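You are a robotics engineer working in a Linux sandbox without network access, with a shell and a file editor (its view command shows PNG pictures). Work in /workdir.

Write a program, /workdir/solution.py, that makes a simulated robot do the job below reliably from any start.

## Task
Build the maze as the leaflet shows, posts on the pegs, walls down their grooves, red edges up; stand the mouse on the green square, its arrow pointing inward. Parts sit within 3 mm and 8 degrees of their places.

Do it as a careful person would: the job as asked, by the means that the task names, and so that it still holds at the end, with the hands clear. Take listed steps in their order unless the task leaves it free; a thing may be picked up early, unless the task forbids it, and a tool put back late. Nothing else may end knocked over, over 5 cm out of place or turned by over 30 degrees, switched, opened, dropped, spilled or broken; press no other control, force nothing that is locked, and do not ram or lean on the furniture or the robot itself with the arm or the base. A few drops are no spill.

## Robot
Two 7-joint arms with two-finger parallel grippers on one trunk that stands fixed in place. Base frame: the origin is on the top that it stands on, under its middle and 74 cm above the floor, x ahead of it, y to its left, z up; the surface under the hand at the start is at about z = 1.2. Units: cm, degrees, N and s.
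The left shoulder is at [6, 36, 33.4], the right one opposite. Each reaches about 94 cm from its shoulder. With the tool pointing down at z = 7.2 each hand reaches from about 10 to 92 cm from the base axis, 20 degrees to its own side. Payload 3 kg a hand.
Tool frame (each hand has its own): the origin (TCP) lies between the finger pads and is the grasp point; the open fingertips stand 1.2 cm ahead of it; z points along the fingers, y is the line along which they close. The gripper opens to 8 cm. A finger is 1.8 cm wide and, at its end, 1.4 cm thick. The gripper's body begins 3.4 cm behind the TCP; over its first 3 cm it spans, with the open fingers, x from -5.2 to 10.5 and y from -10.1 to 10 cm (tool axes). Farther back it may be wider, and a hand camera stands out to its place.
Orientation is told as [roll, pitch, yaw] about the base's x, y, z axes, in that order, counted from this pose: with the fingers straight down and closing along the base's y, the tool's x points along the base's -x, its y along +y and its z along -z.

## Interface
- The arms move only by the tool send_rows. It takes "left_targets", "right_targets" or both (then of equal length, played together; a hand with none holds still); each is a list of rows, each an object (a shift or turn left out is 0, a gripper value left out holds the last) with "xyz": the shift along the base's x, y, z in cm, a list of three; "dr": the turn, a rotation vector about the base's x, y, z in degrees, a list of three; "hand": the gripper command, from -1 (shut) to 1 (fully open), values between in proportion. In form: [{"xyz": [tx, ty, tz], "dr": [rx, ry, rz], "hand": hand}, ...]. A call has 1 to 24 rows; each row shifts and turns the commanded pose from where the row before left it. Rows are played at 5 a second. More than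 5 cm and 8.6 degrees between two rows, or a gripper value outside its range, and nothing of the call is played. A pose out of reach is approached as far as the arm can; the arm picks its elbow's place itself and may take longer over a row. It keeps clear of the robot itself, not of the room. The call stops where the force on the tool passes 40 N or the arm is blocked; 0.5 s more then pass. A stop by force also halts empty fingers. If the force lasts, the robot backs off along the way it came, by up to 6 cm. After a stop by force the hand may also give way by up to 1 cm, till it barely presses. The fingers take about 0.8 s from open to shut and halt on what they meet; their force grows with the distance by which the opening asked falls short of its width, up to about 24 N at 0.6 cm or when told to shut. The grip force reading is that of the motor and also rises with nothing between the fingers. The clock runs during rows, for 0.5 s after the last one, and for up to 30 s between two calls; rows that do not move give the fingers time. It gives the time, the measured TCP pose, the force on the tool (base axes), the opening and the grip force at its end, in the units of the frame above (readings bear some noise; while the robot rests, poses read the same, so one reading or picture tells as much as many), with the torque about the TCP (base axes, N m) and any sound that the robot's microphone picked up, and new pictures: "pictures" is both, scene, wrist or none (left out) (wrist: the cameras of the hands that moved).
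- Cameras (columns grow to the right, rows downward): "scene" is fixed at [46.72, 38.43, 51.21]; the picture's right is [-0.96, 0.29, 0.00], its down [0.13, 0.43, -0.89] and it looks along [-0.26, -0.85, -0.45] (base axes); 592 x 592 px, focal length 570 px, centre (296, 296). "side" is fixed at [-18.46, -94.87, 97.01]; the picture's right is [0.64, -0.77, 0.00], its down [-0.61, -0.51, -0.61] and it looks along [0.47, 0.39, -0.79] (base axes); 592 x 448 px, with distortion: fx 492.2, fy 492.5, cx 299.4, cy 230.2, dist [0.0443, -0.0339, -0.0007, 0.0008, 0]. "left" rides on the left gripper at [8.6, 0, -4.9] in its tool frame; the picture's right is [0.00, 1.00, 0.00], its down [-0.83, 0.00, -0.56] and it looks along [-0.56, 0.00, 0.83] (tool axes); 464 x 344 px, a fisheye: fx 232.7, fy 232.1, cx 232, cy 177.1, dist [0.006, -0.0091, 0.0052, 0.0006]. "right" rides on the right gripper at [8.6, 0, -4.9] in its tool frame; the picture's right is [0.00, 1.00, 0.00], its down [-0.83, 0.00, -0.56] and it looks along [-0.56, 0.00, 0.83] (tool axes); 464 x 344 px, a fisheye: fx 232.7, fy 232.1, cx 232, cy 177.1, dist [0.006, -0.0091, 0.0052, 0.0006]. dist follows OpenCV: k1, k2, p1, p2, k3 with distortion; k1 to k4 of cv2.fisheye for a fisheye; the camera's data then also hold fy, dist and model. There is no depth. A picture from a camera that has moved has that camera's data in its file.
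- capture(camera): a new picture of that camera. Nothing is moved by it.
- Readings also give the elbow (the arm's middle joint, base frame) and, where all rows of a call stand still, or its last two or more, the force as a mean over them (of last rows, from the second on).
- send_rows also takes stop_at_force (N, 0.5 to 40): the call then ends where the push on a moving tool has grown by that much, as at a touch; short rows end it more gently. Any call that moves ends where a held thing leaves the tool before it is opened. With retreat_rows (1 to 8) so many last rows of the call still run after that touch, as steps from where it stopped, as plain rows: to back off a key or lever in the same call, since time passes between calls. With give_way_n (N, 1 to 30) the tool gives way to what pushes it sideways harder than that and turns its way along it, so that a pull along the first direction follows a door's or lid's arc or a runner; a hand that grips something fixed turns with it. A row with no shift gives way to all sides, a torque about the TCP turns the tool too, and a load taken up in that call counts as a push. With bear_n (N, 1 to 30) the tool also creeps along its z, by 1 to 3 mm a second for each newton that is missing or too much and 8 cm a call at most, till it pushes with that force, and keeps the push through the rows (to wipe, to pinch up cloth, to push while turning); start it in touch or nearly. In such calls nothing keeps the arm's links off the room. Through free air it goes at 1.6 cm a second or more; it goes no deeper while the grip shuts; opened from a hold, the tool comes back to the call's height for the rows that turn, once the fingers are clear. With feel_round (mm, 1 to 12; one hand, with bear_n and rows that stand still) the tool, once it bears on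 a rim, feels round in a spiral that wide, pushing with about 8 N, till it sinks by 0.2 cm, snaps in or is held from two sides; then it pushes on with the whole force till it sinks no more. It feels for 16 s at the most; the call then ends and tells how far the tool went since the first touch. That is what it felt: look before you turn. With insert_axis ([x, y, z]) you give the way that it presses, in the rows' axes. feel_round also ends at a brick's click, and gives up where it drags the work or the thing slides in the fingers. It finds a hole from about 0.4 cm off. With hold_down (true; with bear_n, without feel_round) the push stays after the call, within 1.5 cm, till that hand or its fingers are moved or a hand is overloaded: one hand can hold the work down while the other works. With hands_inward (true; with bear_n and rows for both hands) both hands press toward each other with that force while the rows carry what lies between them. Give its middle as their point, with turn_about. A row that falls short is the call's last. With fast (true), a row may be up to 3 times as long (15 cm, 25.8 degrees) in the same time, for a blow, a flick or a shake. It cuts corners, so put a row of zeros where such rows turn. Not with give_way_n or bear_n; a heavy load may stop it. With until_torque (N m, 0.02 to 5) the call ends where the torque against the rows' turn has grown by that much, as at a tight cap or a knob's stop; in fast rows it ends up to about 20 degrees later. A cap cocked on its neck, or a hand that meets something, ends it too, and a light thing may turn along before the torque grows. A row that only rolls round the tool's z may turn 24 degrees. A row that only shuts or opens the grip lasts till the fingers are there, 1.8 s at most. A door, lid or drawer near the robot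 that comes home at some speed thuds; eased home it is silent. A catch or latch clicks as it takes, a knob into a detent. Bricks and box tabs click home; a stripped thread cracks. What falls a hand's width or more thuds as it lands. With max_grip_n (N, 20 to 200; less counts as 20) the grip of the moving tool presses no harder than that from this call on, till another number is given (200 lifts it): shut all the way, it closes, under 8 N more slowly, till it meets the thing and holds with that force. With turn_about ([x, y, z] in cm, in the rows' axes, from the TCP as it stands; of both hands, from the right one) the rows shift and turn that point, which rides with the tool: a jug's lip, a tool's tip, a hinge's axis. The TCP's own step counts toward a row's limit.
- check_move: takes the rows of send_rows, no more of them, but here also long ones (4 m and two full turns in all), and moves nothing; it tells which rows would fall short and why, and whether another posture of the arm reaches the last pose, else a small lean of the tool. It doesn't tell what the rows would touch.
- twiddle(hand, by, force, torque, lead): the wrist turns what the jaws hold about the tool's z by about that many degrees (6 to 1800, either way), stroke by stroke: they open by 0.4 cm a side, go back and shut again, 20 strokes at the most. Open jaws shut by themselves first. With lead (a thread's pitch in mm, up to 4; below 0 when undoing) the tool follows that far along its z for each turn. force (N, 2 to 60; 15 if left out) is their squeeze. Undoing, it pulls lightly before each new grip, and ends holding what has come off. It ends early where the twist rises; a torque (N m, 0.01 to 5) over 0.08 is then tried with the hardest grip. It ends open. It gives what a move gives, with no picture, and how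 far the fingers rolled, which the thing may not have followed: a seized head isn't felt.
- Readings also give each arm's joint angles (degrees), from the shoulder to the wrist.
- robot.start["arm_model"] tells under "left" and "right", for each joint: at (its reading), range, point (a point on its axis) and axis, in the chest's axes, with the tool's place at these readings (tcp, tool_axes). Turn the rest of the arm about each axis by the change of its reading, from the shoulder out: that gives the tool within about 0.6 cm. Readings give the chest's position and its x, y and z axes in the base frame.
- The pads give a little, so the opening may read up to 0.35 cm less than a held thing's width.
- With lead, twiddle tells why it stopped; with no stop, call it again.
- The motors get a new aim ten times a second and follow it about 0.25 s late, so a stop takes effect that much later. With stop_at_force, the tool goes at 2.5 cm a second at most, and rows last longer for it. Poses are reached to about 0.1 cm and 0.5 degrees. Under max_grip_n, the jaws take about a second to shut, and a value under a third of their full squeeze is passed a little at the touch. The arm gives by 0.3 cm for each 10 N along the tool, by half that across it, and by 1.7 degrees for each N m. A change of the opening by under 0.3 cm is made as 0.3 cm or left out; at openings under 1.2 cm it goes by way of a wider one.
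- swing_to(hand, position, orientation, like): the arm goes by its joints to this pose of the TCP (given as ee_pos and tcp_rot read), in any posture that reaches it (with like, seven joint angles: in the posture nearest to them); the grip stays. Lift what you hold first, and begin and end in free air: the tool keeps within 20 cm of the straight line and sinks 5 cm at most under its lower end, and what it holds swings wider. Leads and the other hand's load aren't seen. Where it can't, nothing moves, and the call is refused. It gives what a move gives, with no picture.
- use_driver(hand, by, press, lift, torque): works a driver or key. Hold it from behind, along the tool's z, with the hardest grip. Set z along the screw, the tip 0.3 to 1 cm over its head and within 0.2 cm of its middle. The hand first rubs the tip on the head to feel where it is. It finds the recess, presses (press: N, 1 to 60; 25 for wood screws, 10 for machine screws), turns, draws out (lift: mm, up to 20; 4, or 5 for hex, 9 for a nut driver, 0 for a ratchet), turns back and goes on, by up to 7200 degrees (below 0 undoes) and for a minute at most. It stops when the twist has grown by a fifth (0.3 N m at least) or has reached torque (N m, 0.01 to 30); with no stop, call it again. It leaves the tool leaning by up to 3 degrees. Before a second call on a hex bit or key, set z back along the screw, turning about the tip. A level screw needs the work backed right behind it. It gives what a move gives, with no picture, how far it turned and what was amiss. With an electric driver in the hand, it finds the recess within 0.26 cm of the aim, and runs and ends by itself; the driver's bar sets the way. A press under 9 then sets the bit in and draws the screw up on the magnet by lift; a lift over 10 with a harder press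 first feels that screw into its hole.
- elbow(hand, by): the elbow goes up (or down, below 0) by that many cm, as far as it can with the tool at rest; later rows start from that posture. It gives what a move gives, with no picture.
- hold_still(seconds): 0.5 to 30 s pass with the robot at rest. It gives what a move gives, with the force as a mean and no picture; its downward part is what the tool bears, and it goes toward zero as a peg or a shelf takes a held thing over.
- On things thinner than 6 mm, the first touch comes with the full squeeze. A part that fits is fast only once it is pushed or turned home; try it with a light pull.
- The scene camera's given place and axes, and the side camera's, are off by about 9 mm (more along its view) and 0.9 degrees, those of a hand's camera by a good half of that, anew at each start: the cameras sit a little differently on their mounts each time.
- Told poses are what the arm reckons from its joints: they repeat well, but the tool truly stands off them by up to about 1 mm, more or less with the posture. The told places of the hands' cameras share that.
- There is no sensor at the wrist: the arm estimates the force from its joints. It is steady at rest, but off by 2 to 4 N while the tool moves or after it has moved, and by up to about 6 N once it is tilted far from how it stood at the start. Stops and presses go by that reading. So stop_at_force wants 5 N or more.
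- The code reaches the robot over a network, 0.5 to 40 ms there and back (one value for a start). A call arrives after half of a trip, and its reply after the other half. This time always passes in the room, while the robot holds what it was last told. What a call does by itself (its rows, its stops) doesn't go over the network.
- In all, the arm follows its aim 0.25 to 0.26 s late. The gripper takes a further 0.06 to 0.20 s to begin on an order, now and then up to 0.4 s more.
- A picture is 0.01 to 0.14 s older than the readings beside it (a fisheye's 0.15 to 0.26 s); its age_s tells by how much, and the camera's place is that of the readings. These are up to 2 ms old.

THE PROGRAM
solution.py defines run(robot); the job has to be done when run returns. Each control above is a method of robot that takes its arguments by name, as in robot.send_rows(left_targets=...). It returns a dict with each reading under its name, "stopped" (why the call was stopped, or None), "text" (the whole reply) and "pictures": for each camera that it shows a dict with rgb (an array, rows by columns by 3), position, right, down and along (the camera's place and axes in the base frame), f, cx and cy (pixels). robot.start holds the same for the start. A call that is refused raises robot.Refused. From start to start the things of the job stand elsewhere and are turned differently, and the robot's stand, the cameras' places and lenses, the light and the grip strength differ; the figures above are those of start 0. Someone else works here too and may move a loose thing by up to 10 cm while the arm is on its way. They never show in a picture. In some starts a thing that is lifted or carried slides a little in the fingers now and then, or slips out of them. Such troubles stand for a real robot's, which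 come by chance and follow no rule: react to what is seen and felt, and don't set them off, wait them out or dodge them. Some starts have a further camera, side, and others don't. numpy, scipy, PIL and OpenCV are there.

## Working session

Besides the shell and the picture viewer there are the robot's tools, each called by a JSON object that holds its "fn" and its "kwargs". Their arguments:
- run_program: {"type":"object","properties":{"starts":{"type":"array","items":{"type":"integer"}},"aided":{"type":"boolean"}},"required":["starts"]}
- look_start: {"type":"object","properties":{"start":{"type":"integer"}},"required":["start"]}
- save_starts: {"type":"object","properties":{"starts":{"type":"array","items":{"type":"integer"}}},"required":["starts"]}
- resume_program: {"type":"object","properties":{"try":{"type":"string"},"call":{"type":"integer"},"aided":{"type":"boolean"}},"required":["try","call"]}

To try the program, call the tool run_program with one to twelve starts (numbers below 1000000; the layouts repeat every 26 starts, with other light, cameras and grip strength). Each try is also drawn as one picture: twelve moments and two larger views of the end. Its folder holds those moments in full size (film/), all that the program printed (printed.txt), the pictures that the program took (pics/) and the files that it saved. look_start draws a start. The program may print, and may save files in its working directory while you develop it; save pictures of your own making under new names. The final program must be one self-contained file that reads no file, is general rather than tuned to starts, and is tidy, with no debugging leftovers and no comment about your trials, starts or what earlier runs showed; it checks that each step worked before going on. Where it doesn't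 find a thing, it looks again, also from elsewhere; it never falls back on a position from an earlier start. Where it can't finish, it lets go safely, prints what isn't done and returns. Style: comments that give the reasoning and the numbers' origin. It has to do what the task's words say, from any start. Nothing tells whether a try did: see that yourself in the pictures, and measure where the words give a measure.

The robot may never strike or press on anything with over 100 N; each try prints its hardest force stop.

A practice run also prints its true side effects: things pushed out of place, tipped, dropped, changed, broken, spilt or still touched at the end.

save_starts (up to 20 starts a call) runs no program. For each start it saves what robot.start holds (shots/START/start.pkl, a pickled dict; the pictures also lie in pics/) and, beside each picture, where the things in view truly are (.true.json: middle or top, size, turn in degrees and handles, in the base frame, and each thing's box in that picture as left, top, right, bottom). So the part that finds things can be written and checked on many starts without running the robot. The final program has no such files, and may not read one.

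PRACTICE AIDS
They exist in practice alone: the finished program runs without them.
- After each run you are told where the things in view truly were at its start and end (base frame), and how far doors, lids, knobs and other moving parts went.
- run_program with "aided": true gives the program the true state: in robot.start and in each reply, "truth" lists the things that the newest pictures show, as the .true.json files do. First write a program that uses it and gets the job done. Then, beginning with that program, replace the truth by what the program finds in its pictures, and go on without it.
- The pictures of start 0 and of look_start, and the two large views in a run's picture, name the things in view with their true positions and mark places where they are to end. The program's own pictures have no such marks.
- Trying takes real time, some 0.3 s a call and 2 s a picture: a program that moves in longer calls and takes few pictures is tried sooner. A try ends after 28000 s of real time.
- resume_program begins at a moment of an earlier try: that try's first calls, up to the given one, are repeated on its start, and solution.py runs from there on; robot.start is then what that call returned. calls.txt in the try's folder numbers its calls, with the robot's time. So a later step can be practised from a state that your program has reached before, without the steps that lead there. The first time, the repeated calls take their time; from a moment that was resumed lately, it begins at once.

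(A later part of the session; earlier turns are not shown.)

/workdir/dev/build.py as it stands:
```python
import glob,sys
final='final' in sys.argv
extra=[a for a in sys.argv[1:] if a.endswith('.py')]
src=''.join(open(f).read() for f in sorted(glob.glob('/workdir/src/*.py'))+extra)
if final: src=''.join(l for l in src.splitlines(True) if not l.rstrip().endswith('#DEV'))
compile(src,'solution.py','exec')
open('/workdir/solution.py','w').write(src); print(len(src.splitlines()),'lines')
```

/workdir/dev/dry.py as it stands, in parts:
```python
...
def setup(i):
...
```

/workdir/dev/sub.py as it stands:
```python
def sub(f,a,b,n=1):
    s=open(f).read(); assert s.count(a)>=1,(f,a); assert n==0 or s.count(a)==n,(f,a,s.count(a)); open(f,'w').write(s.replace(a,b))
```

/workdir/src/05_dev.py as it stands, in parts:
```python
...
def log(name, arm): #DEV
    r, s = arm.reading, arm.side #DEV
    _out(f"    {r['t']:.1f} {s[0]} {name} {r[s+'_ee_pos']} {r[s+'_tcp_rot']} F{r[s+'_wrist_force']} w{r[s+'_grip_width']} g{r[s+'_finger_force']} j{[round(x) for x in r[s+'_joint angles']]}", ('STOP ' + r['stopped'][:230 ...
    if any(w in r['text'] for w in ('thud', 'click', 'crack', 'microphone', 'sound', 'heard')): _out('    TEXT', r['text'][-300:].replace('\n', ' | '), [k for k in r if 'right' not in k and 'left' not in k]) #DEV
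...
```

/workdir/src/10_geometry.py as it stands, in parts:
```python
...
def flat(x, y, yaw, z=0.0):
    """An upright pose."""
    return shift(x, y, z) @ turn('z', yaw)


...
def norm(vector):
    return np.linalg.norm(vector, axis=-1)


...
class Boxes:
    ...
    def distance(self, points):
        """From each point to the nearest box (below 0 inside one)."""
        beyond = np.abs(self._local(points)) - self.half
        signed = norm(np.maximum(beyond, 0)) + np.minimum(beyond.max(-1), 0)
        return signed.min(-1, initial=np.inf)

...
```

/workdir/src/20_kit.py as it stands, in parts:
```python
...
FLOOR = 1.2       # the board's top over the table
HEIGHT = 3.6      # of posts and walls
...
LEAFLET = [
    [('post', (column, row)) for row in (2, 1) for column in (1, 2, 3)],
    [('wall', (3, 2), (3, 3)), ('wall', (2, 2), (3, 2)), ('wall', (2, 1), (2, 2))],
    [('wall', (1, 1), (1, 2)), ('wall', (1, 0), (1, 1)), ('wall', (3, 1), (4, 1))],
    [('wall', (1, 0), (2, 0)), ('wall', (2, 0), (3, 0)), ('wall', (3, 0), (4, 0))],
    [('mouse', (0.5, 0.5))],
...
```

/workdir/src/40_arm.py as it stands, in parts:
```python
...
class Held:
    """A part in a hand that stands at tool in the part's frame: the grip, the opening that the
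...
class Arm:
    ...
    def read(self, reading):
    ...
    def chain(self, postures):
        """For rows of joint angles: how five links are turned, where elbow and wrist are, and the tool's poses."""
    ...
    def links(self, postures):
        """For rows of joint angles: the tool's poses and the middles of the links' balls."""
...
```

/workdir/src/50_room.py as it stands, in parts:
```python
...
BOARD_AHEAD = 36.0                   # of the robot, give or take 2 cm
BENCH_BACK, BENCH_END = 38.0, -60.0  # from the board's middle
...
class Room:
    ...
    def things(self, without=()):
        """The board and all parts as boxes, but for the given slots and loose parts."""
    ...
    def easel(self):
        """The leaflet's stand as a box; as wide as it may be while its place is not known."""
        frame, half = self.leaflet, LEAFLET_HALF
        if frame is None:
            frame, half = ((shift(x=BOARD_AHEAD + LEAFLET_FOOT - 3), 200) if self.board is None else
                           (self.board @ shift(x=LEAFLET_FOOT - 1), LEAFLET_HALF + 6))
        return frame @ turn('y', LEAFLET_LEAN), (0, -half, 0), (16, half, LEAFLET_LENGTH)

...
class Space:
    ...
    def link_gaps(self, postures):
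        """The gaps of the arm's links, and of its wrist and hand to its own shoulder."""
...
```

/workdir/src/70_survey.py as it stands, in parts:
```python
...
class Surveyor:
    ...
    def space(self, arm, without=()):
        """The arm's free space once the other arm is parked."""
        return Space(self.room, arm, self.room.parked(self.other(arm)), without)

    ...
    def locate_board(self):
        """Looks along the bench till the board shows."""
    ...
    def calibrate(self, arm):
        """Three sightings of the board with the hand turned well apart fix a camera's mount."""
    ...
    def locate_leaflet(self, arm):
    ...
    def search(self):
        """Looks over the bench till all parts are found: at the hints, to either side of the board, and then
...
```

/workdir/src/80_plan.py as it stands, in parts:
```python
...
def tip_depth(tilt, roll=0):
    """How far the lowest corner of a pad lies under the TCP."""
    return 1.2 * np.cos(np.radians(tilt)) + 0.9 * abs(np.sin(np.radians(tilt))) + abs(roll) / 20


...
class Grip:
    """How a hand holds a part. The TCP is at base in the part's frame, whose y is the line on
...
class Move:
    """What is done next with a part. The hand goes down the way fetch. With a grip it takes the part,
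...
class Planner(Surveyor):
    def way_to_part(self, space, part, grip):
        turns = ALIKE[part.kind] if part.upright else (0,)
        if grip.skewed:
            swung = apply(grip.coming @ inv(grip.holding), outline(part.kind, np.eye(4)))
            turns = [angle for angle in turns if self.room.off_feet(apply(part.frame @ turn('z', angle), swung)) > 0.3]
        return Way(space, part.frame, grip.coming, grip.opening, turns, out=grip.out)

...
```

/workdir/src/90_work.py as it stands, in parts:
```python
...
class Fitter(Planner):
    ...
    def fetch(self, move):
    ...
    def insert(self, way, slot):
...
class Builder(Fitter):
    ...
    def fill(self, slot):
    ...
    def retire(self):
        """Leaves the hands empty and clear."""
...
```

```bash
cd /workdir && export OMP_NUM_THREADS=1 && grep -l "forearm on" runs/0[234]*/log.txt | tr '\n' ' '; cat > /tmp/q.py <<'E'
import sys; sys.path.insert(0,'dev'); sys.argv=sys.argv[:1]
from dry import *
np.set_printoptions(suppress=True,precision=1,linewidth=150)
P=setup(17); room=P.room; room.leaflet=room.board@flat(17.83,0.16,0.07); arm=P.arms[0]
room.built=[s for st in LEAFLET[:3] for s in st]; room.loose=[]
sp=P.space(arm)
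for q in ([76,69,-60,153,9,12,-75],[72,70,-59,152,9,9,-75],[70,71,-57,150,6,8,-71]):
    t,m=arm.links(np.array(q,float)); m=m[0]
    print(t[0][:3,3], 'gap',sp.link_gaps(np.array([q],float)))
    for k in range(9): print('   ',k,m[k],'r',Arm.LINK_RADII[k],'easel %.1f things %.1f'%(sp.easel.distance(m[k])-Arm.LINK_RADII[k],sp.things.distance(m[k])-Arm.LINK_RADII[k]))
E
python /tmp/q.py 2>&1 | tail -21
```

```text
runs/023_start75/log.txt runs/035_start153/log.txt runs/043_start1057/log.txt     8 [18.2 -5.3 36.4] r 5.7 easel 43.8 things 26.2
[ 44.2 -54.7   5.4] gap [0.3]
    0 [ 35.6 -37.9  17.7] r 4.8 easel 20.2 things 8.1
    1 [ 33.9 -34.5  11.8] r 4.5 easel 19.1 things 2.7
    2 [ 32.3 -26.5  15.8] r 3.5 easel 23.5 things 7.5
    3 [ 31.7 -21.6  21.1] r 3.5 easel 26.6 things 13.0
    4 [ 32.  -17.8  30.4] r 6.0 easel 28.5 things 19.6
    5 [ 30.8 -11.2  34.6] r 6.0 easel 31.7 things 23.9
    6 [22.4 -8.6 40.2] r 5.7 easel 42.1 things 29.7
    7 [ 24.5 -11.   44.7] r 5.7 easel 42.4 things 34.2
    8 [20.2 -6.2 35.8] r 5.7 easel 41.7 things 25.4
[ 44.8 -54.3   3.5] gap [-0.8]
    0 [ 36.2 -38.   16.4] r 4.8 easel 19.1 things 6.8
    1 [ 33.9 -34.6  10.7] r 4.5 easel 18.5 things 1.6
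    2 [ 32.3 -26.7  14.7] r 3.5 easel 22.9 things 6.4
    3 [ 31.9 -21.8  20.1] r 3.5 easel 25.9 things 12.0
    4 [ 32.7 -18.1  29.3] r 6.0 easel 27.4 things 18.5
    5 [ 31.5 -11.4  33.7] r 6.0 easel 30.5 things 22.9
    6 [23.2 -8.9 39.4] r 5.7 easel 40.9 things 28.9
    7 [ 25.5 -11.4  43.8] r 5.7 easel 41.1 things 33.4
    8 [20.9 -6.5 35.1] r 5.7 easel 40.7 things 24.6
```

```bash
cd /workdir && export OMP_NUM_THREADS=1 && cat > dev/bulge.py <<'E'
import sys; sys.path.insert(0,'dev'); pats=sys.argv[1:]; sys.argv=sys.argv[:1]
from dry import *
import re,glob
np.set_printoptions(suppress=True,precision=1,linewidth=150)
out=[];W={}
for f in sum((glob.glob(f'runs/{p}*/log.txt') for p in pats),[]):
    i=int(re.search(r'start(\d+)',f).group(1))%26; t=open(f).read()
    m=re.search(r'# leaflet \[([^\]]*)\]',t)
    if not m: continue
    if i not in W: W[i]=setup(i); W[i].room.loose=[]; W[i].room.built=[s for st in LEAFLET[:4] for s in st]
    P=W[i]; l=[float(x) for x in m.group(1).split()]; P.room.leaflet=P.room.board@flat(l[0],l[1],l[5])
    sp=P.space(P.arms[0])
    for arm in P.arms:
        rows=[(x,[float(v) for v in re.search(r' j\[([^\]]*)\]',x).group(1).split(',')]) for x in t.split('\n') if re.match(r' +[\d.]+ %s '%arm.side[0],x)]
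        if not rows: continue
        q=np.array([r[1] for r in rows]); _,_,_,wr,_,_,c,tl=arm.chain(q)
        b=c+wr@(np.array([0,8.5,0])*arm.mirror); old=arm.links(q)[1][:,1]
        for name,box in (('things',sp.things),('easel',sp.easel)):
            d=box.distance(b)-4.5; do=box.distance(old)-4.5
            for k in sorted(set([int(d.argmin())]+[k for k,r in enumerate(rows) if 'forearm on' in r[0]])):
                out.append((name,round(d[k],1),round(do[k],1),f[5:-8],rows[k][0].split()[0],'BLOCKED'*('forearm on' in rows[k][0]),(b[k]).round(1)))
for name in ('things','easel'):
    s=sorted([o for o in out if o[0]==name],key=lambda o:o[1])
    for k,o in enumerate(s):
        if k<9 or o[5]: print(*o)
E
python dev/bulge.py 023 03 04 2>&1 | tail -30
```

```text
things 0.3 1.6 043_start1057 525.4 BLOCKED [ 33.4 -33.9   9.4]
things 1.1 2.4 038_start173 513.4  [ 32.6 -35.2  10.4]
things 1.4 2.7 043_start1057 517.9 BLOCKED [ 33.5 -33.7  10.6]
things 2.2 3.4 035_start145 564.1  [ 32.4 -49.4  11.4]
things 3.3 4.6 040_start1029 517.2  [ 43.8 -40.8  12.3]
things 7.3 7.6 038_start158 787.9  [ 26.1 -50.1  16.4]
things 7.3 8.7 035_start133 434.4  [ 45.5 -65.6  14. ]
things 7.6 8.4 039_start184 617.8  [ 32.3 -44.8  16.9]
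things 7.8 8.4 034_start127 702.8  [26.1 21.  17.1]
things 23.5 24.3 035_start153 623.5 BLOCKED [ 47.  -35.8  26.6]
things 26.2 27.2 023_start75 682.6 BLOCKED [ 43.  -39.5  27.3]
things 27.6 28.5 023_start75 677.9 BLOCKED [ 43.5 -38.8  29.6]
easel 2.1 3.1 035_start143 325.0  [ 61.6 -43.6  25. ]
easel 2.2 3.2 039_start169 313.9  [ 61.6 -43.5  25.3]
easel 2.5 3.7 039_start195 329.7  [ 60.9 -44.8  24.5]
easel 2.6 4.0 038_start170 839.3  [ 62.  -63.   23.4]
easel 4.1 5.2 035_start137 674.3  [ 55.8 -41.9  20.1]
easel 4.2 5.4 039_start178 300.0  [ 58.8 -55.   24.5]
easel 4.6 5.8 035_start134 624.4  [ 62.4 -47.3  25.9]
easel 5.1 5.9 035_start145 534.5  [ 56.7 -46.8  23.6]
easel 5.1 6.6 040_start1026 316.1  [ 57.9 -53.7  21.7]
easel 18.4 18.5 043_start1057 525.4 BLOCKED [ 33.4 -33.9   9.4]
easel 18.8 19.1 043_start1057 517.9 BLOCKED [ 33.5 -33.7  10.6]
easel 20.8 21.5 035_start153 623.5 BLOCKED [ 47.  -35.8  26.6]
easel 26.0 26.8 023_start75 682.6 BLOCKED [ 43.  -39.5  27.3]
easel 26.2 27.0 023_start75 677.9 BLOCKED [ 43.5 -38.8  29.6]
```

```bash
cd /workdir && export OMP_NUM_THREADS=1 && grep -n -A32 "def _gap" src/50_room.py | head -48
```

```text
152:    def _gap(self, points, radii, sway=0, ease=0):
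153-        own = np.minimum(self.backs.distance(points),
154-                         (norm(points[..., None, :] - self.other[0]) - self.other[1]).min(-1))
155-        for middle, radius, bottom, top in self.columns:
156-            across = norm(points[..., :2] - middle) - radius
157-            over = np.maximum(points[..., 2] - top, bottom - points[..., 2])
158-            own = np.minimum(own, np.where(over > 0, np.hypot(np.maximum(across, 0), over), across))
159-        x, y = (BOARD_AHEAD - 3, -np.inf) if self.room.board is None else self.room.board[:2, 3]
160-        walls = np.minimum(x + BENCH_BACK - points[..., 0], points[..., 1] - y - BENCH_END) - sway
161-        room = np.minimum(np.minimum(self.furniture.distance(points), walls), self.easel.distance(points) + ease)
162-        return (np.minimum(own - self.OWN_MARGIN, room - self.ROOM_MARGIN) - radii).min(-1)
163-
164-    def hand_gaps(self, tools, shape):
165-        """For poses of the tool: the gaps of these balls to the big things, to the parts and to the table."""
166-        points = np.einsum('nij,kj->nki', tools[:, :3, :3], shape[:, :3]) + tools[:, None, :3, 3]
167-        heights = points[..., 2] - shape[:, 3]
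168-        near, gaps = heights < FLOOR + HEIGHT + 4, np.full(heights.shape, np.inf)
169-        gaps[near] = self.things.distance(points[near])
170-        # The fingers go slowly and stop at a touch, so they may pass the leaflet at 0.4 cm.
171-        ease = (shape[:, 4] - shape[:, 3] + self.ROOM_MARGIN - 0.4) * (shape[:, 2] > -3)
172-        return self._gap(points, shape[:, 4], ease=ease), (gaps - shape[:, 3]).min(-1), heights.min(-1)
173-
174-    def link_gaps(self, postures):
175-        """The gaps of the arm's links, and of its wrist and hand to its own shoulder."""
176-        tools, middles = self.arm.links(postures)
177-        radii = Arm.LINK_RADII
178-        gap = np.minimum(self._gap(middles[:, :10], radii[:10], self.SWAY),
179-                         (middles[:, :10, 2] - radii[:10]).min(1) - 7)
180-        hand = np.einsum('nij,kj->nki', tools[:, :3, :3], BULK[:, :3] * self.arm.mirror) + tools[:, None, :3, 3]
181-        front, front_radii = np.concatenate([middles[:, :3], hand], 1), np.r_[radii[:3], BULK[:, 3]]
182-        own = (norm(front[:, :, None] - middles[:, None, 10:]) - front_radii[:, None] - radii[10:]).min((1, 2))
183-        other = ((norm(middles[:, :2, None] - self.other[0]) - self.other[1]).min(2)
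184-                 - radii[:2] - self.WRIST_MARGINS).min(1)
```

```bash
cd /workdir && export OMP_NUM_THREADS=1 && python - <<'E'
import sys; sys.path.insert(0,'dev')
from sub import sub
f='src/50_room.py'
sub(f,"""    def _gap(self, points, radii, sway=0, ease=0):
        own = np.minimum(""","""    def _room_gap(self, points, sway=0, ease=0):
        x, y = (BOARD_AHEAD - 3, -np.inf) if self.room.board is None else self.room.board[:2, 3]
        walls = np.minimum(x + BENCH_BACK - points[..., 0], points[..., 1] - y - BENCH_END) - sway
        furniture = np.minimum(self.furniture.distance(points), self.easel.distance(points) + ease)
        return np.minimum(walls, furniture) - self.ROOM_MARGIN

    def _gap(self, points, radii, sway=0, ease=0):
        own = np.minimum(""")
sub(f,"""        x, y = (BOARD_AHEAD - 3, -np.inf) if self.room.board is None else self.room.board[:2, 3]
        walls = np.minimum(x + BENCH_BACK - points[..., 0], points[..., 1] - y - BENCH_END) - sway
        room = np.minimum(np.minimum(self.furniture.distance(points), walls), self.easel.distance(points) + ease)
        return (np.minimum(own - self.OWN_MARGIN, room - self.ROOM_MARGIN) - radii).min(-1)
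""","""        return (np.minimum(own - self.OWN_MARGIN, self._room_gap(points, sway, ease)) - radii).min(-1)
""")
sub(f,"""        gap = np.minimum(self._gap(middles[:, :10], radii[:10], self.SWAY),
                         (middles[:, :10, 2] - radii[:10]).min(1) - 7)
""","""        # The forearm's cap stands out 2.5 cm farther beside the wrist than the robot reckons for its own body.
        cap = middles[:, 1] + 2.5 * (middles[:, 1] - middles[:, 0]) / norm(middles[:, 1] - middles[:, 0])[:, None]
        lowest = np.minimum((middles[:, :10, 2] - radii[:10]).min(1), cap[:, 2] - radii[1])
        gap = np.min([self._gap(middles[:, :10], radii[:10], self.SWAY), self._room_gap(cap) - radii[1],
                      lowest - (FLOOR + HEIGHT + 2)], 0)
""")
E
python dev/build.py; (timeout 560 python dev/dry.py 0 1 2 3 4 5 6 7 8 9 10 11 12 > /tmp/d1.txt 2>&1 &) ; timeout 560 python dev/dry.py 13 14 15 16 17 18 19 20 21 22 23 24 25 > /tmp/d2.txt 2>&1; sleep 5; cat /tmp/d1.txt /tmp/d2.txt | cut -c1-150 | grep -vE "^[0-9]+ \(" | head -40; echo; cat /tmp/d1.txt /tmp/d2.txt | grep -E "PUSH|DRAG" | cut -c1-150
```

```text
2427 lines
0 carries 17 cpu 41
1 carries 17 cpu 31
2 carries 20 cpu 82
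3 carries 17 cpu 38
4 carries 18 cpu 38
5 carries 17 cpu 44
6 carries 19 cpu 61
7 carries 17 cpu 27
8 carries 18 cpu 48
9 carries 17 cpu 32
10 carries 16 cpu 20
11 carries 18 cpu 46
13 carries 18 cpu 53
14 carries 17 cpu 31
15 carries 17 cpu 32
16 carries 18 cpu 124
17 carries 19 cpu 60
18 carries 16 cpu 21
19 carries 18 cpu 116
20 carries 16 cpu 22
21 carries 16 cpu 24
22 carries 19 cpu 66

16 ('wall', (2, 0), (3, 0)) PUSH left wall [16.8 35. ] [ 1.8 12.6  0. ] [ 16.9  27.6   3.4  -9.4  60.6 -15.1] 5.6
19 ('wall', (2, 0), (3, 0)) DRAG left wall [ 18.8 -31.9] [-0.7 12.   0. ] [ 19.5 -30.    5.1  -1.2  40.    3.4] 6.0
```

```bash
cd /workdir && export OMP_NUM_THREADS=1 && (timeout 400 python dev/dry.py 12 23 > /tmp/d1.txt 2>&1 &) ; timeout 400 python dev/dry.py 24 25 > /tmp/d2.txt 2>&1; sleep 45; cat /tmp/d1.txt /tmp/d2.txt | grep -E "carries|none|rror" | cut -c1-100; cat > dev/x15.py <<'E'


def run(robot):
    b = Builder(robot)
    arm = b.locate_board(); b.calibrate(arm); b.locate_leaflet(arm); b.search()
    slot = LEAFLET[-1][0]
    part = next(p for p in b.room.loose if p.kind == 'mouse')
    true = Grip('mouse', flat(0, 0, 90, 0.5 + tip_depth(0))); true.width = 5.3; true.opening = 6.7
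    true.coming = true.holding
    told = Grip('mouse', flat(0, 0, 90, 0.17 + tip_depth(0)))
    way = min((b.way_to_part(b.space(a), part, true) for a in b.arms), key=lambda w: w.cost)
    b.fetch(Move(0, part, way, true))
    print('opening', way.arm.opening)
    way.arm.held = Held(told, way.arm.opening + 0.55, told.holding)
    b.fill(slot)
    print('built', b.room.built)
    b.retire()
E
python dev/build.py dev/x15.py
```

```text
12 carries 17 cpu 51
24 carries 16 cpu 22
25 carries 16 cpu 25
2444 lines
```

{"fn": "run_program", "kwargs": {"starts": [10,9]}}

```text
start 10: the program ran to its end; ended at 140 s after 91 calls; force stops 0; side effects: none; picture: runs/044_start10/film.png
truly, at the start (base frame, cm): maze post middle [52.2, -78.1, 1.8], turned -73.0 degrees; maze post middle [16.6, -49.3, 1.8], turned -116.0 degrees; maze post middle [9.5, -66.7, 1.8], turned 4.0 degrees; maze post middle [46.3, -3.6, 1.8], turned -52.0 degrees; maze post middle [13.0, -71.6, 1.8], turned 107.0 degrees; maze post middle [48.9, -13.6, 1.8], turned 159.0 degrees; maze wall middle [19.2, -24.3, 1.8], turned -23.0 degrees; maze wall middle [42.4, -79.8, 1.8], turned 100.0 degrees; maze wall middle [33.0, -22.3, 1.8], turned -37.0 degrees; maze wall middle [12.9, -82.0, 1.8], turned 134.0 degrees; maze wall middle [32.6, -11.6, 1.8], turned -166.0 degrees; maze wall middle [60.8, -75.4, 1.8], turned 59.0 degrees; maze wall middle [44.4, -25.2, 1.8], turned -164.0 degrees; maze wall middle [23.3, -87.5, 1.8], turned 43.0 degrees; maze wall middle [42.7, -12.5, 1.8], turned 120.0 degrees; robot mouse middle [33.0, -82.5, 1.1], turned -28.0 degrees
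truly, at the end (base frame, cm): maze post middle [52.2, -78.1, 1.8], turned -73.0 degrees; maze post middle [16.6, -49.3, 1.8], turned -116.0 degrees; maze post middle [9.5, -66.7, 1.8], turned 4.0 degrees; maze post middle [46.3, -3.6, 1.8], turned -52.0 degrees; maze post middle [13.0, -71.6, 1.8], turned 107.0 degrees; maze post middle [48.9, -13.6, 1.8], turned 159.0 degrees; maze wall middle [19.2, -24.3, 1.8], turned -23.0 degrees; maze wall middle [42.4, -79.8, 1.8], turned 100.0 degrees; maze wall middle [33.0, -22.3, 1.8], turned -37.0 degrees; maze wall middle [12.9, -82.0, 1.8], turned 134.0 degrees; maze wall middle [32.6, -11.6, 1.8], turned -166.0 degrees; maze wall middle [60.8, -75.4, 1.8], turned 59.0 degrees; maze wall middle [44.4, -25.2, 1.8], turned -164.0 degrees; maze wall middle [23.3, -87.5, 1.8], turned 43.0 degrees; maze wall middle [42.7, -12.5, 1.8], turned 120.0 degrees; robot mouse middle [26.8, -34.3, 2.3], turned -90.0 degrees
opening 4.93
built [('mouse', (0.5, 0.5))]

start 9: the program crashed; ended at 52 s after 42 calls; force stops 0; side effects: none; picture: runs/044_start9/film.png
truly, at the start (base frame, cm): maze post middle [32.3, -38.1, 1.8], turned 38.0 degrees; maze post middle [32.5, 30.9, 1.8], turned 31.0 degrees; maze post middle [34.9, -32.3, 1.8], turned -77.0 degrees; maze post middle [34.2, 42.7, 1.8], turned -129.0 degrees; maze post middle [29.9, -27.4, 1.8], turned 157.0 degrees; maze post middle [14.9, 20.7, 1.8], turned -174.0 degrees; maze wall middle [39.9, 49.3, 1.8], turned -54.0 degrees; maze wall middle [37.7, -26.8, 1.8], turned -172.0 degrees; maze wall middle [21.1, 41.5, 1.8], turned 172.0 degrees; maze wall middle [32.1, -21.6, 1.8], turned 167.0 degrees; maze wall middle [40.1, 36.5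, 1.8], turned -166.0 degrees; maze wall middle [50.8, -39.7, 1.8], turned 82.0 degrees; maze wall middle [64.4, 28.3, 1.8], turned 69.0 degrees; maze wall middle [36.6, -43.6, 1.8], turned -95.0 degrees; maze wall middle [32.1, 26.0, 1.8], turned 172.0 degrees; robot mouse middle [12.3, -18.3, 1.1], turned 88.0 degrees
truly, at the end (base frame, cm): maze post middle [32.3, -38.1, 1.8], turned 38.0 degrees; maze post middle [32.5, 30.9, 1.8], turned 31.0 degrees; maze post middle [34.9, -32.3, 1.8], turned -77.0 degrees; maze post middle [34.2, 42.7, 1.8], turned -129.0 degrees; maze post middle [29.9, -27.4, 1.8], turned 157.0 degrees; maze post middle [14.9, 20.7, 1.8], turned -174.0 degrees; maze wall middle [39.9, 49.3, 1.8], turned -54.0 degrees; maze wall middle [37.7, -26.8, 1.8], turned -172.0 degrees; maze wall middle [21.1, 41.5, 1.8], turned 172.0 degrees; maze wall middle [32.1, -21.6, 1.8], turned 167.0 degrees; maze wall middle [40.1, 36.5, 1.8], turned -166.0 degrees; maze wall middle [50.8, -39.7, 1.8], turned 82.0 degrees; maze wall middle [64.4, 28.3, 1.8], turned 69.0 degrees; maze wall middle [36.6, -43.6, 1.8], turned -95.0 degrees; maze wall middle [32.1, 26.0, 1.8], turned 172.0 degrees; robot mouse middle [12.3, -18.3, 1.1], turned 88.0 degrees
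Traceback (most recent call last):
  File "solution.py", line 2439, in run
    b.fetch(Move(0, part, way, true))
    ~~~~~~~^^^^^^^^^^^^^^^^^^^^^^^^^^
  File "solution.py", line 2087, in fetch
    self.head_for(move.fetch)
    ~~~~~~~~~~~~~^^^^^^^^^^^^
  File "solution.py", line 2050, in head_for
    self.go(way.arm, way.postures)
    ~~~~~~~^^^^^^^^^^^^^^^^^^^^^^^
  File "solution.py", line 1402, in go
    self.travel(arm, postures)
    ~~~~~~~~~~~^^^^^^^^^^^^^^^
  File "solution.py", line 1387, in travel
    goal, detour = goals[5 * attempt % len(goals)], attempt // 2 % 2 * attempt
                         ~~~~~~~~~~~~^~~~~~~~~~~~
ZeroDivisionError: integer modulo by zero
```

```bash
cd /workdir && cat /tmp/d1.txt | tail -20; ls runs | tail -5; wc -l src/*.py
```

```text
12 ('wall', (2, 0), (3, 0)) right wall [53.   2.6] ([0.0, 0.0, 2.8], [0.0, 1.0, 0.0], 0, 0, -20) 1.3 relay [36. 15.]
12 ('wall', (2, 0), (3, 0)) right wall [36.4 15.4] ([3.9, 0.0, 3.0], [0.0, 1.0, 0.0], 60, 0, 0) 6.8 direct short 2.0
12 ('wall', (3, 0), (4, 0)) right wall [ 15.7 -54. ] ([1.8, 0.0, 2.8], [0.0, 1.0, 0.0], 12, 0, 0) 6.2 direct short 0.0
12 ('mouse', (0.5, 0.5)) right mouse [ 28.9 -68.9] ([-1.5, 0.0, 2.5], [-1.0, 0.0, 0.0], 24, 0, 0) 1.8 direct short 0.0
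12 carries 17 cpu 51
23 ('post', (2, 2)) left post [10.3 -4.7] ([0.0, 0.0, 3.0], [0.0, 1.0, 0.0], 60, 0, -5) 2.5 relay [44. 45.]
23 ('wall', (2, 0), (3, 0)) right wall [ 8.4 21. ] ([-1.8, 0.0, 2.8], [0.0, 1.0, 0.0], -22, 0, 40) 4.2 relay [ 44. -43.]
23 ('mouse', (0.5, 0.5)) right mouse [ 11.4 -18.6] ([0.0, 0.0, 1.5], [-1.0, 0.0, 0.0], 12, 0, 0) 6.7 direct short 0.0
23 carries 18 cpu 46
043_start1059
043_start1060
043_start1061
044_start10
044_start9
    11 src/00_head.py
    22 src/05_dev.py
    96 src/10_geometry.py
   222 src/20_kit.py
   178 src/30_view.py
   302 src/40_arm.py
   282 src/50_room.py
   240 src/60_sight.py
   292 src/70_survey.py
   386 src/80_plan.py
   396 src/90_work.py
  2427 total
```

```bash
cd /workdir && python dev/build.py final && awk 'length>120' solution.py | wc -l && wc -l solution.py && python -c "import ast;ast.parse(open('solution.py').read())" && cat src/00_head.py src/10_geometry.py src/20_kit.py
```

```text
2373 lines
0
2373 solution.py
"""Builds the leaflet's maze and stands the mouse on its green square.

Everything is found with the hands' cameras, by fitting the kit's edges to their pictures.
The board also serves to calibrate these cameras. For each slot, in the leaflet's order,
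the program picks the part, arm and grip that leave most room, takes the part by its top,
measures part and board in one picture just over the slot, lowers it by feel, and
measures the result. A part that no grip takes straight to its slot is first set down
at a handier spot, or pushed there. One that was moved or has fallen is searched for;
if it lies on its side, the other hand takes it over to stand it up again.
"""

import contextlib
import functools
import itertools

import cv2
import numpy as np
from scipy.optimize import least_squares
from scipy.spatial.transform import Rotation


# ---------------------------------------------------------------------------
# Poses: 4 x 4 matrices; lengths in cm, angles in degrees
# ---------------------------------------------------------------------------

def pose(rotation=np.eye(3), place=(0, 0, 0)):
    matrix = np.eye(4)
    matrix[:3, :3], matrix[:3, 3] = rotation, place
    return matrix


def shift(x=0.0, y=0.0, z=0.0):
    return pose(place=(x, y, z))


def turn(axis, angle):
    return pose(Rotation.from_euler(axis, angle, degrees=True).as_matrix())


def inv(matrix):
    return pose(matrix[:3, :3].T, -matrix[:3, :3].T @ matrix[:3, 3])


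def apply(matrix, points):
    return np.asarray(points, float) @ matrix[:3, :3].T + matrix[:3, 3]


def twist(six):
    """The pose of a shift (3 numbers) and a rotation vector (3 numbers)."""
    return pose(Rotation.from_rotvec(six[3:], degrees=True).as_matrix(), six[:3])


def untwist(matrix):
    return np.r_[matrix[:3, 3], Rotation.from_matrix(matrix[:3, :3]).as_rotvec(degrees=True)]


def angle_between(first, second):
    return norm(untwist(inv(first) @ second)[3:])


def flat(x, y, yaw, z=0.0):
    """An upright pose."""
    return shift(x, y, z) @ turn('z', yaw)


def yaw_of(matrix):
    return np.degrees(np.arctan2(matrix[1, 0], matrix[0, 0]))


def norm(vector):
    return np.linalg.norm(vector, axis=-1)


def apart(first, second):
    """The level distance between two poses."""
    return norm(first[:2, 3] - second[:2, 3])


DOWN = pose(np.diag([-1.0, 1.0, -1.0]))  # the tool at roll = pitch = yaw = 0


class Boxes:
    """A set of boxes, each given as (pose, lowest corner, highest corner)."""

    def __init__(self, boxes):
        self.list = list(boxes)
        frames = [inv(frame @ pose(place=np.add(low, high) / 2)) for frame, low, high in self.list]
        self.frames = np.reshape(frames, (-1, 4, 4))
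        self.half = np.reshape([np.subtract(high, low) / 2 for _, low, high in self.list], (-1, 3))

    def _local(self, points):
        stacked = points @ self.frames[:, :3, :3].reshape(-1, 3).T
        return stacked.reshape(points.shape[:-1] + (len(self.list), 3)) + self.frames[:, :3, 3]

    def distance(self, points):
        """From each point to the nearest box (below 0 inside one)."""
        beyond = np.abs(self._local(points)) - self.half
        signed = norm(np.maximum(beyond, 0)) + np.minimum(beyond.max(-1), 0)
        return signed.min(-1, initial=np.inf)

    def hide(self, eye, points, grow):
        """Which points lie behind a box; a box that holds the point itself does not count."""
        start, end, half = self._local(eye), self._local(points), self.half + grow
        with np.errstate(divide='ignore', invalid='ignore'):
            first, second = (-half - start) / (end - start), (half - start) / (end - start)
        enter, leave = np.minimum(first, second).max(-1), np.maximum(first, second).min(-1)
        return ((enter < leave) & (leave > 0) & (leave < 1)).any(-1)


# ---------------------------------------------------------------------------
# The kit, as measured in calibrated close-ups
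# ---------------------------------------------------------------------------
# A part's frame lies in the middle of its foot, z up, x along a wall or along
# the mouse's arrow. The board's frame lies on the table under its middle, with
# x away from the open side.

PITCH = 9.6       # from peg to peg
FLOOR = 1.2       # the board's top over the table
HEIGHT = 3.6      # of posts and walls
PEG = (0.25, 2.2)  # half width, height
CAP = 0.16        # how far the red reaches down the sides
HALF = {'post': (0.8, 0.8), 'wall': (4.25, 0.5), 'mouse': (2.85, 2.3)}  # with tongues and wheels
TALL = {'post': HEIGHT, 'wall': HEIGHT, 'mouse': 2.1}
WALL_BODY = 3.9   # half length of a wall without its tongues
SQUARE = 3.9      # half side of the green and of the chequered square
# The block between the mouse's wheels bears a white label with the arrow.
BLOCK_AT, BLOCK_HALF = -1.49, 1.18
ARROW = [(-2.28, -0.26), (-1.66, -0.26), (-1.66, -0.74), (-0.78, 0), (-1.66, 0.74), (-1.66, 0.26), (-2.28, 0.26)]
# Its blue circuit board: the left half of the outline, and the heights of its faces.
PLATE, PLATE_FACES = [(-2.79, 1.95), (1.12, 1.95), (2.3, 1.47), (2.8, 0.57)], (0.19, 0.34)
AXLE, HUB = np.array([BLOCK_AT, 0, 1.06]), 0.69  # the middle between the wheels; a yellow hub's radius
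ALIKE = {'post': (0, 90, 180, 270), 'wall': (0, 180), 'mouse': (0,)}  # turns that change nothing

# The leaflet's steps 2 to 6. A node is (column, row), counted as in its plan
# "from above": column 0 to 4 from the left, row 0 to 3 from the open side.
LEAFLET = [
    [('post', (column, row)) for row in (2, 1) for column in (1, 2, 3)],
    [('wall', (3, 2), (3, 3)), ('wall', (2, 2), (3, 2)), ('wall', (2, 1), (2, 2))],
    [('wall', (1, 1), (1, 2)), ('wall', (1, 0), (1, 1)), ('wall', (3, 1), (4, 1))],
    [('wall', (1, 0), (2, 0)), ('wall', (2, 0), (3, 0)), ('wall', (3, 0), (4, 0))],
    [('mouse', (0.5, 0.5))],
]
# What its step 1 shows as standing already: the rim's posts and three of its sides.
RIM = ([('post', (column, row)) for column in range(5) for row in range(4)
        if column in (0, 4) or row in (0, 3)]
       + [('wall', (column, 3), (column + 1, 3)) for column in range(4)]
       + [('wall', (column, row), (column, row + 1)) for column in (0, 4) for row in range(3)])
GREEN_CELL, CHEQUERED_CELL = (0.5, 0.5), (3.5, 2.5)


def node(column, row):
    return np.array([(row - 1.5) * PITCH, (2 - column) * PITCH, FLOOR])


def seat(slot):
    """Where the part of a slot stands, in the board's frame."""
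    ends = [node(*end) for end in slot[1:]]
    along = ends[-1] - ends[0]
    return pose(place=np.mean(ends, 0)) @ turn('z', np.degrees(np.arctan2(along[1], along[0])))


def box_of(kind, frame):
    half_x, half_y = HALF[kind]
    return frame, (-half_x, -half_y, 0), (half_x, half_y, TALL[kind])


def solids(kind, frame):
    """A part as boxes; the mouse's are its circuit board with the chips, and its block with the wheels."""
    if kind != 'mouse':
        return [box_of(kind, frame)]
    half_x, half_y = HALF[kind]
    return [(frame, (-half_x, -2, 0), (half_x, 2, 0.7)),
            (frame, (BLOCK_AT - BLOCK_HALF, -half_y, 0), (BLOCK_AT + BLOCK_HALF, half_y, TALL[kind]))]


def cloud(kind):
    """Points about 0.25 cm apart all through a part."""
    return np.vstack([list(itertools.product(*(np.linspace(a, b, int((b - a) / 0.25) + 2) for a, b in zip(low, high))))
                      for _, low, high in solids(kind, np.eye(4))])


CLOUD = {kind: cloud(kind) for kind in HALF}
X, Y, Z, NONE = *np.eye(3), np.zeros(3)


def middle_of(kind, frame):
    return apply(frame, TALL[kind] / 2 * Z)


def nearest_alike(kind, frame, other):
    """Of the poses in which a part looks as it does at frame, the one turned least from other."""
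    return min((frame @ turn('z', angle) for angle in ALIKE[kind]), key=lambda each: angle_between(each, other))


def laid_flat(kind, frame, floor=0.0):
    """The nearest pose in which a part rests squarely on a floor; a wall does not stand on its tongue."""
    normals = [sign * axis for axis in (X, Y, Z)[kind == 'wall':] for sign in (1, -1)]
    up = max((frame[:3, :3] @ normal for normal in normals), key=lambda normal: normal[2])
    level = pose(Rotation.align_vectors([Z], [up])[0].as_matrix() @ frame[:3, :3])
    x, y, _ = middle_of(kind, frame) - middle_of(kind, level)
    return shift(x, y, floor - apply(level, CLOUD[kind])[:, 2].min()) @ level


# What falls across an edge: redness, green or yellow, blueness, whiteness; or the shade changes either way.
RED, PRINT, BLUE, PALE, SHADE = range(5)
EDGE = np.dtype([('point', float, 3), ('along', float, 3), ('out', float, 3),
                 ('front', float, 3), ('back', float, 3), ('channel', int)])


def edge(middle, along, offsets, out, front, back, channel):
    """Samples of an edge. The channel's value falls toward out; the edge shows
    where the face with normal front looks at the camera and back does not."""
    return np.array([(middle + offset * along, along, out, front, back, channel)
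                     for offset in offsets], EDGE)


def moved(edges, frame):
    result = edges.copy()
    result['point'] = apply(frame, edges['point'])
    for field in ('along', 'out', 'front', 'back'):
        result[field] = edges[field] @ frame[:3, :3].T
    return result


def sides(kind):
    """A part's four sides: normal, direction, distance, and where to sample
    them, clear of the corners, the grooves and the tongues."""
    for sign in (1, -1):
        if kind == 'post':
            legs = (-0.62, -0.5, -0.38, 0.38, 0.5, 0.62)
            yield sign * X, Y, HALF[kind][0], legs
            yield sign * Y, X, HALF[kind][1], legs
        else:
            yield sign * X, Y, WALL_BODY, (-0.36, -0.3, 0.3, 0.36)
            yield sign * Y, X, HALF[kind][1], np.linspace(-3.6, 3.6, 13)


def cap_edges(kind):
    """The outline of a part's red cap."""
    edges = []
    for normal, along, reach, offsets in sides(kind):
        top = normal * reach + HEIGHT * Z
        edges.append(edge(top, along, offsets, normal + Z, Z, normal, RED))
        edges.append(edge(top - CAP * Z, along, offsets, normal - Z, normal, NONE, RED))
    return np.concatenate(edges)


def body_edges(kind):
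    """The outline of a part's white body: its foot and its upright corners."""
    edges = []
    for normal, along, reach, offsets in sides(kind):
        edges.append(edge(normal * reach, along, offsets, normal - Z, normal, NONE, PALE))
        width = WALL_BODY if kind == 'wall' and along is X else HALF[kind][1]
        for side in (along, -along):
            edges.append(edge(normal * reach + side * width, Z, np.linspace(0.3, 3.0, 7),
                              normal + side, normal, side, PALE))
    return np.concatenate(edges)


def shade_edges(kind):
    """The same edges for a part that lies anyhow: they show as soon as one of their two faces does."""
    edges = body_edges(kind)
    edges['channel'] = SHADE
    foot = edges[edges['back'].any(1) == 0]
    foot['front'], foot['back'] = -Z, foot['front'].copy()
    edges['back'][edges['front'][:, 1] != 0] = NONE
    return np.concatenate([edges, foot])


def square_edges(middle, half, count, channel=PRINT):
    offsets = np.linspace(0.3 - half, half - 0.3, count)
    return [edge(middle + out * half, np.cross(Z, out), offsets, out, Z, NONE, channel)
            for out in (X, -X, Y, -Y)]


def polygon_edges(corners, front, channel, spacing):
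    """The edges of a patch whose corners run anticlockwise round its normal front."""
    edges = []
    for first, second in zip(corners, np.roll(corners, -1, 0)):
        length = norm(second - first)
        along, count = (second - first) / length, int(max(length - 0.5, 0) / spacing / 2)
        edges.append(edge((first + second) / 2, along, np.arange(-count, count + 1) * spacing,
                          np.cross(along, front), front, NONE, channel))
    return edges


def label_edges():
    """The outlines of the mouse's label and of its arrow."""
    top = TALL['mouse'] * Z
    return np.concatenate(square_edges(BLOCK_AT * X + top, BLOCK_HALF, 7, PALE)
                          + polygon_edges(np.c_[ARROW, np.zeros(len(ARROW))] + top, Z, RED, 0.2))


def chassis_edges():
    """The outlines of the mouse's hubs and of its circuit board, clear of its wheels and its block."""
    clockwise, edges = PLATE + [(x, -y) for x, y in PLATE[::-1]], []
    hub = HUB * np.array([np.cos(angle) * Z + np.sin(angle) * X for angle in np.radians(np.arange(0, 360, 20))])
    for height, sign in zip(PLATE_FACES, (-1, 1)):
        corners = np.c_[clockwise, np.full(len(clockwise), height)][::-sign]
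        rim = np.concatenate(polygon_edges(corners, sign * Z, BLUE, 0.3))
        x = rim['point'][:, 0] - BLOCK_AT
        rim = rim[(x > BLOCK_HALF) | (x < -BLOCK_HALF) & (sign < 0)]
        # Its sides are blue too, so an edge shows where just one of its two faces does.
        rim['back'], rim['out'] = rim['out'], rim['out'] + sign * Z
        twin = rim.copy()
        twin['front'], twin['back'] = rim['back'], rim['front']
        edges += [rim, twin] + polygon_edges(AXLE + sign * HALF['mouse'][1] * Y + hub[::sign], sign * Y, PRINT, 1)
    return np.concatenate(edges)


def board_edges():
    """The edges that are fixed to the board: the rim's caps and the printed squares."""
    edges = []
    for slot in RIM:
        cap = moved(cap_edges(slot[0]), seat(slot))
        neighbours = Boxes(box_of(other[0], seat(other)) for other in RIM if other != slot)
        edges.append(cap[neighbours.distance(cap['point']) > 0.11])
    edges += square_edges(node(*GREEN_CELL), SQUARE, 12)
    for i, j in itertools.product(range(4), repeat=2):
        if (i + j) % 2 == 0:
            middle = node(*CHEQUERED_CELL) + np.array([i - 1.5, j - 1.5, 0]) * SQUARE / 2
            edges += square_edges(middle, SQUARE / 4, 3)
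    return np.concatenate(edges)


TOP_EDGES = {'post': cap_edges('post'), 'wall': cap_edges('wall'), 'mouse': label_edges()}
ALL_EDGES, FALLEN_EDGES = ({kind: np.concatenate([top, chassis_edges() if kind == 'mouse' else lower_edges(kind)])
                            for kind, top in TOP_EDGES.items()} for lower_edges in (body_edges, shade_edges))
BOARD_EDGES = board_edges()
```

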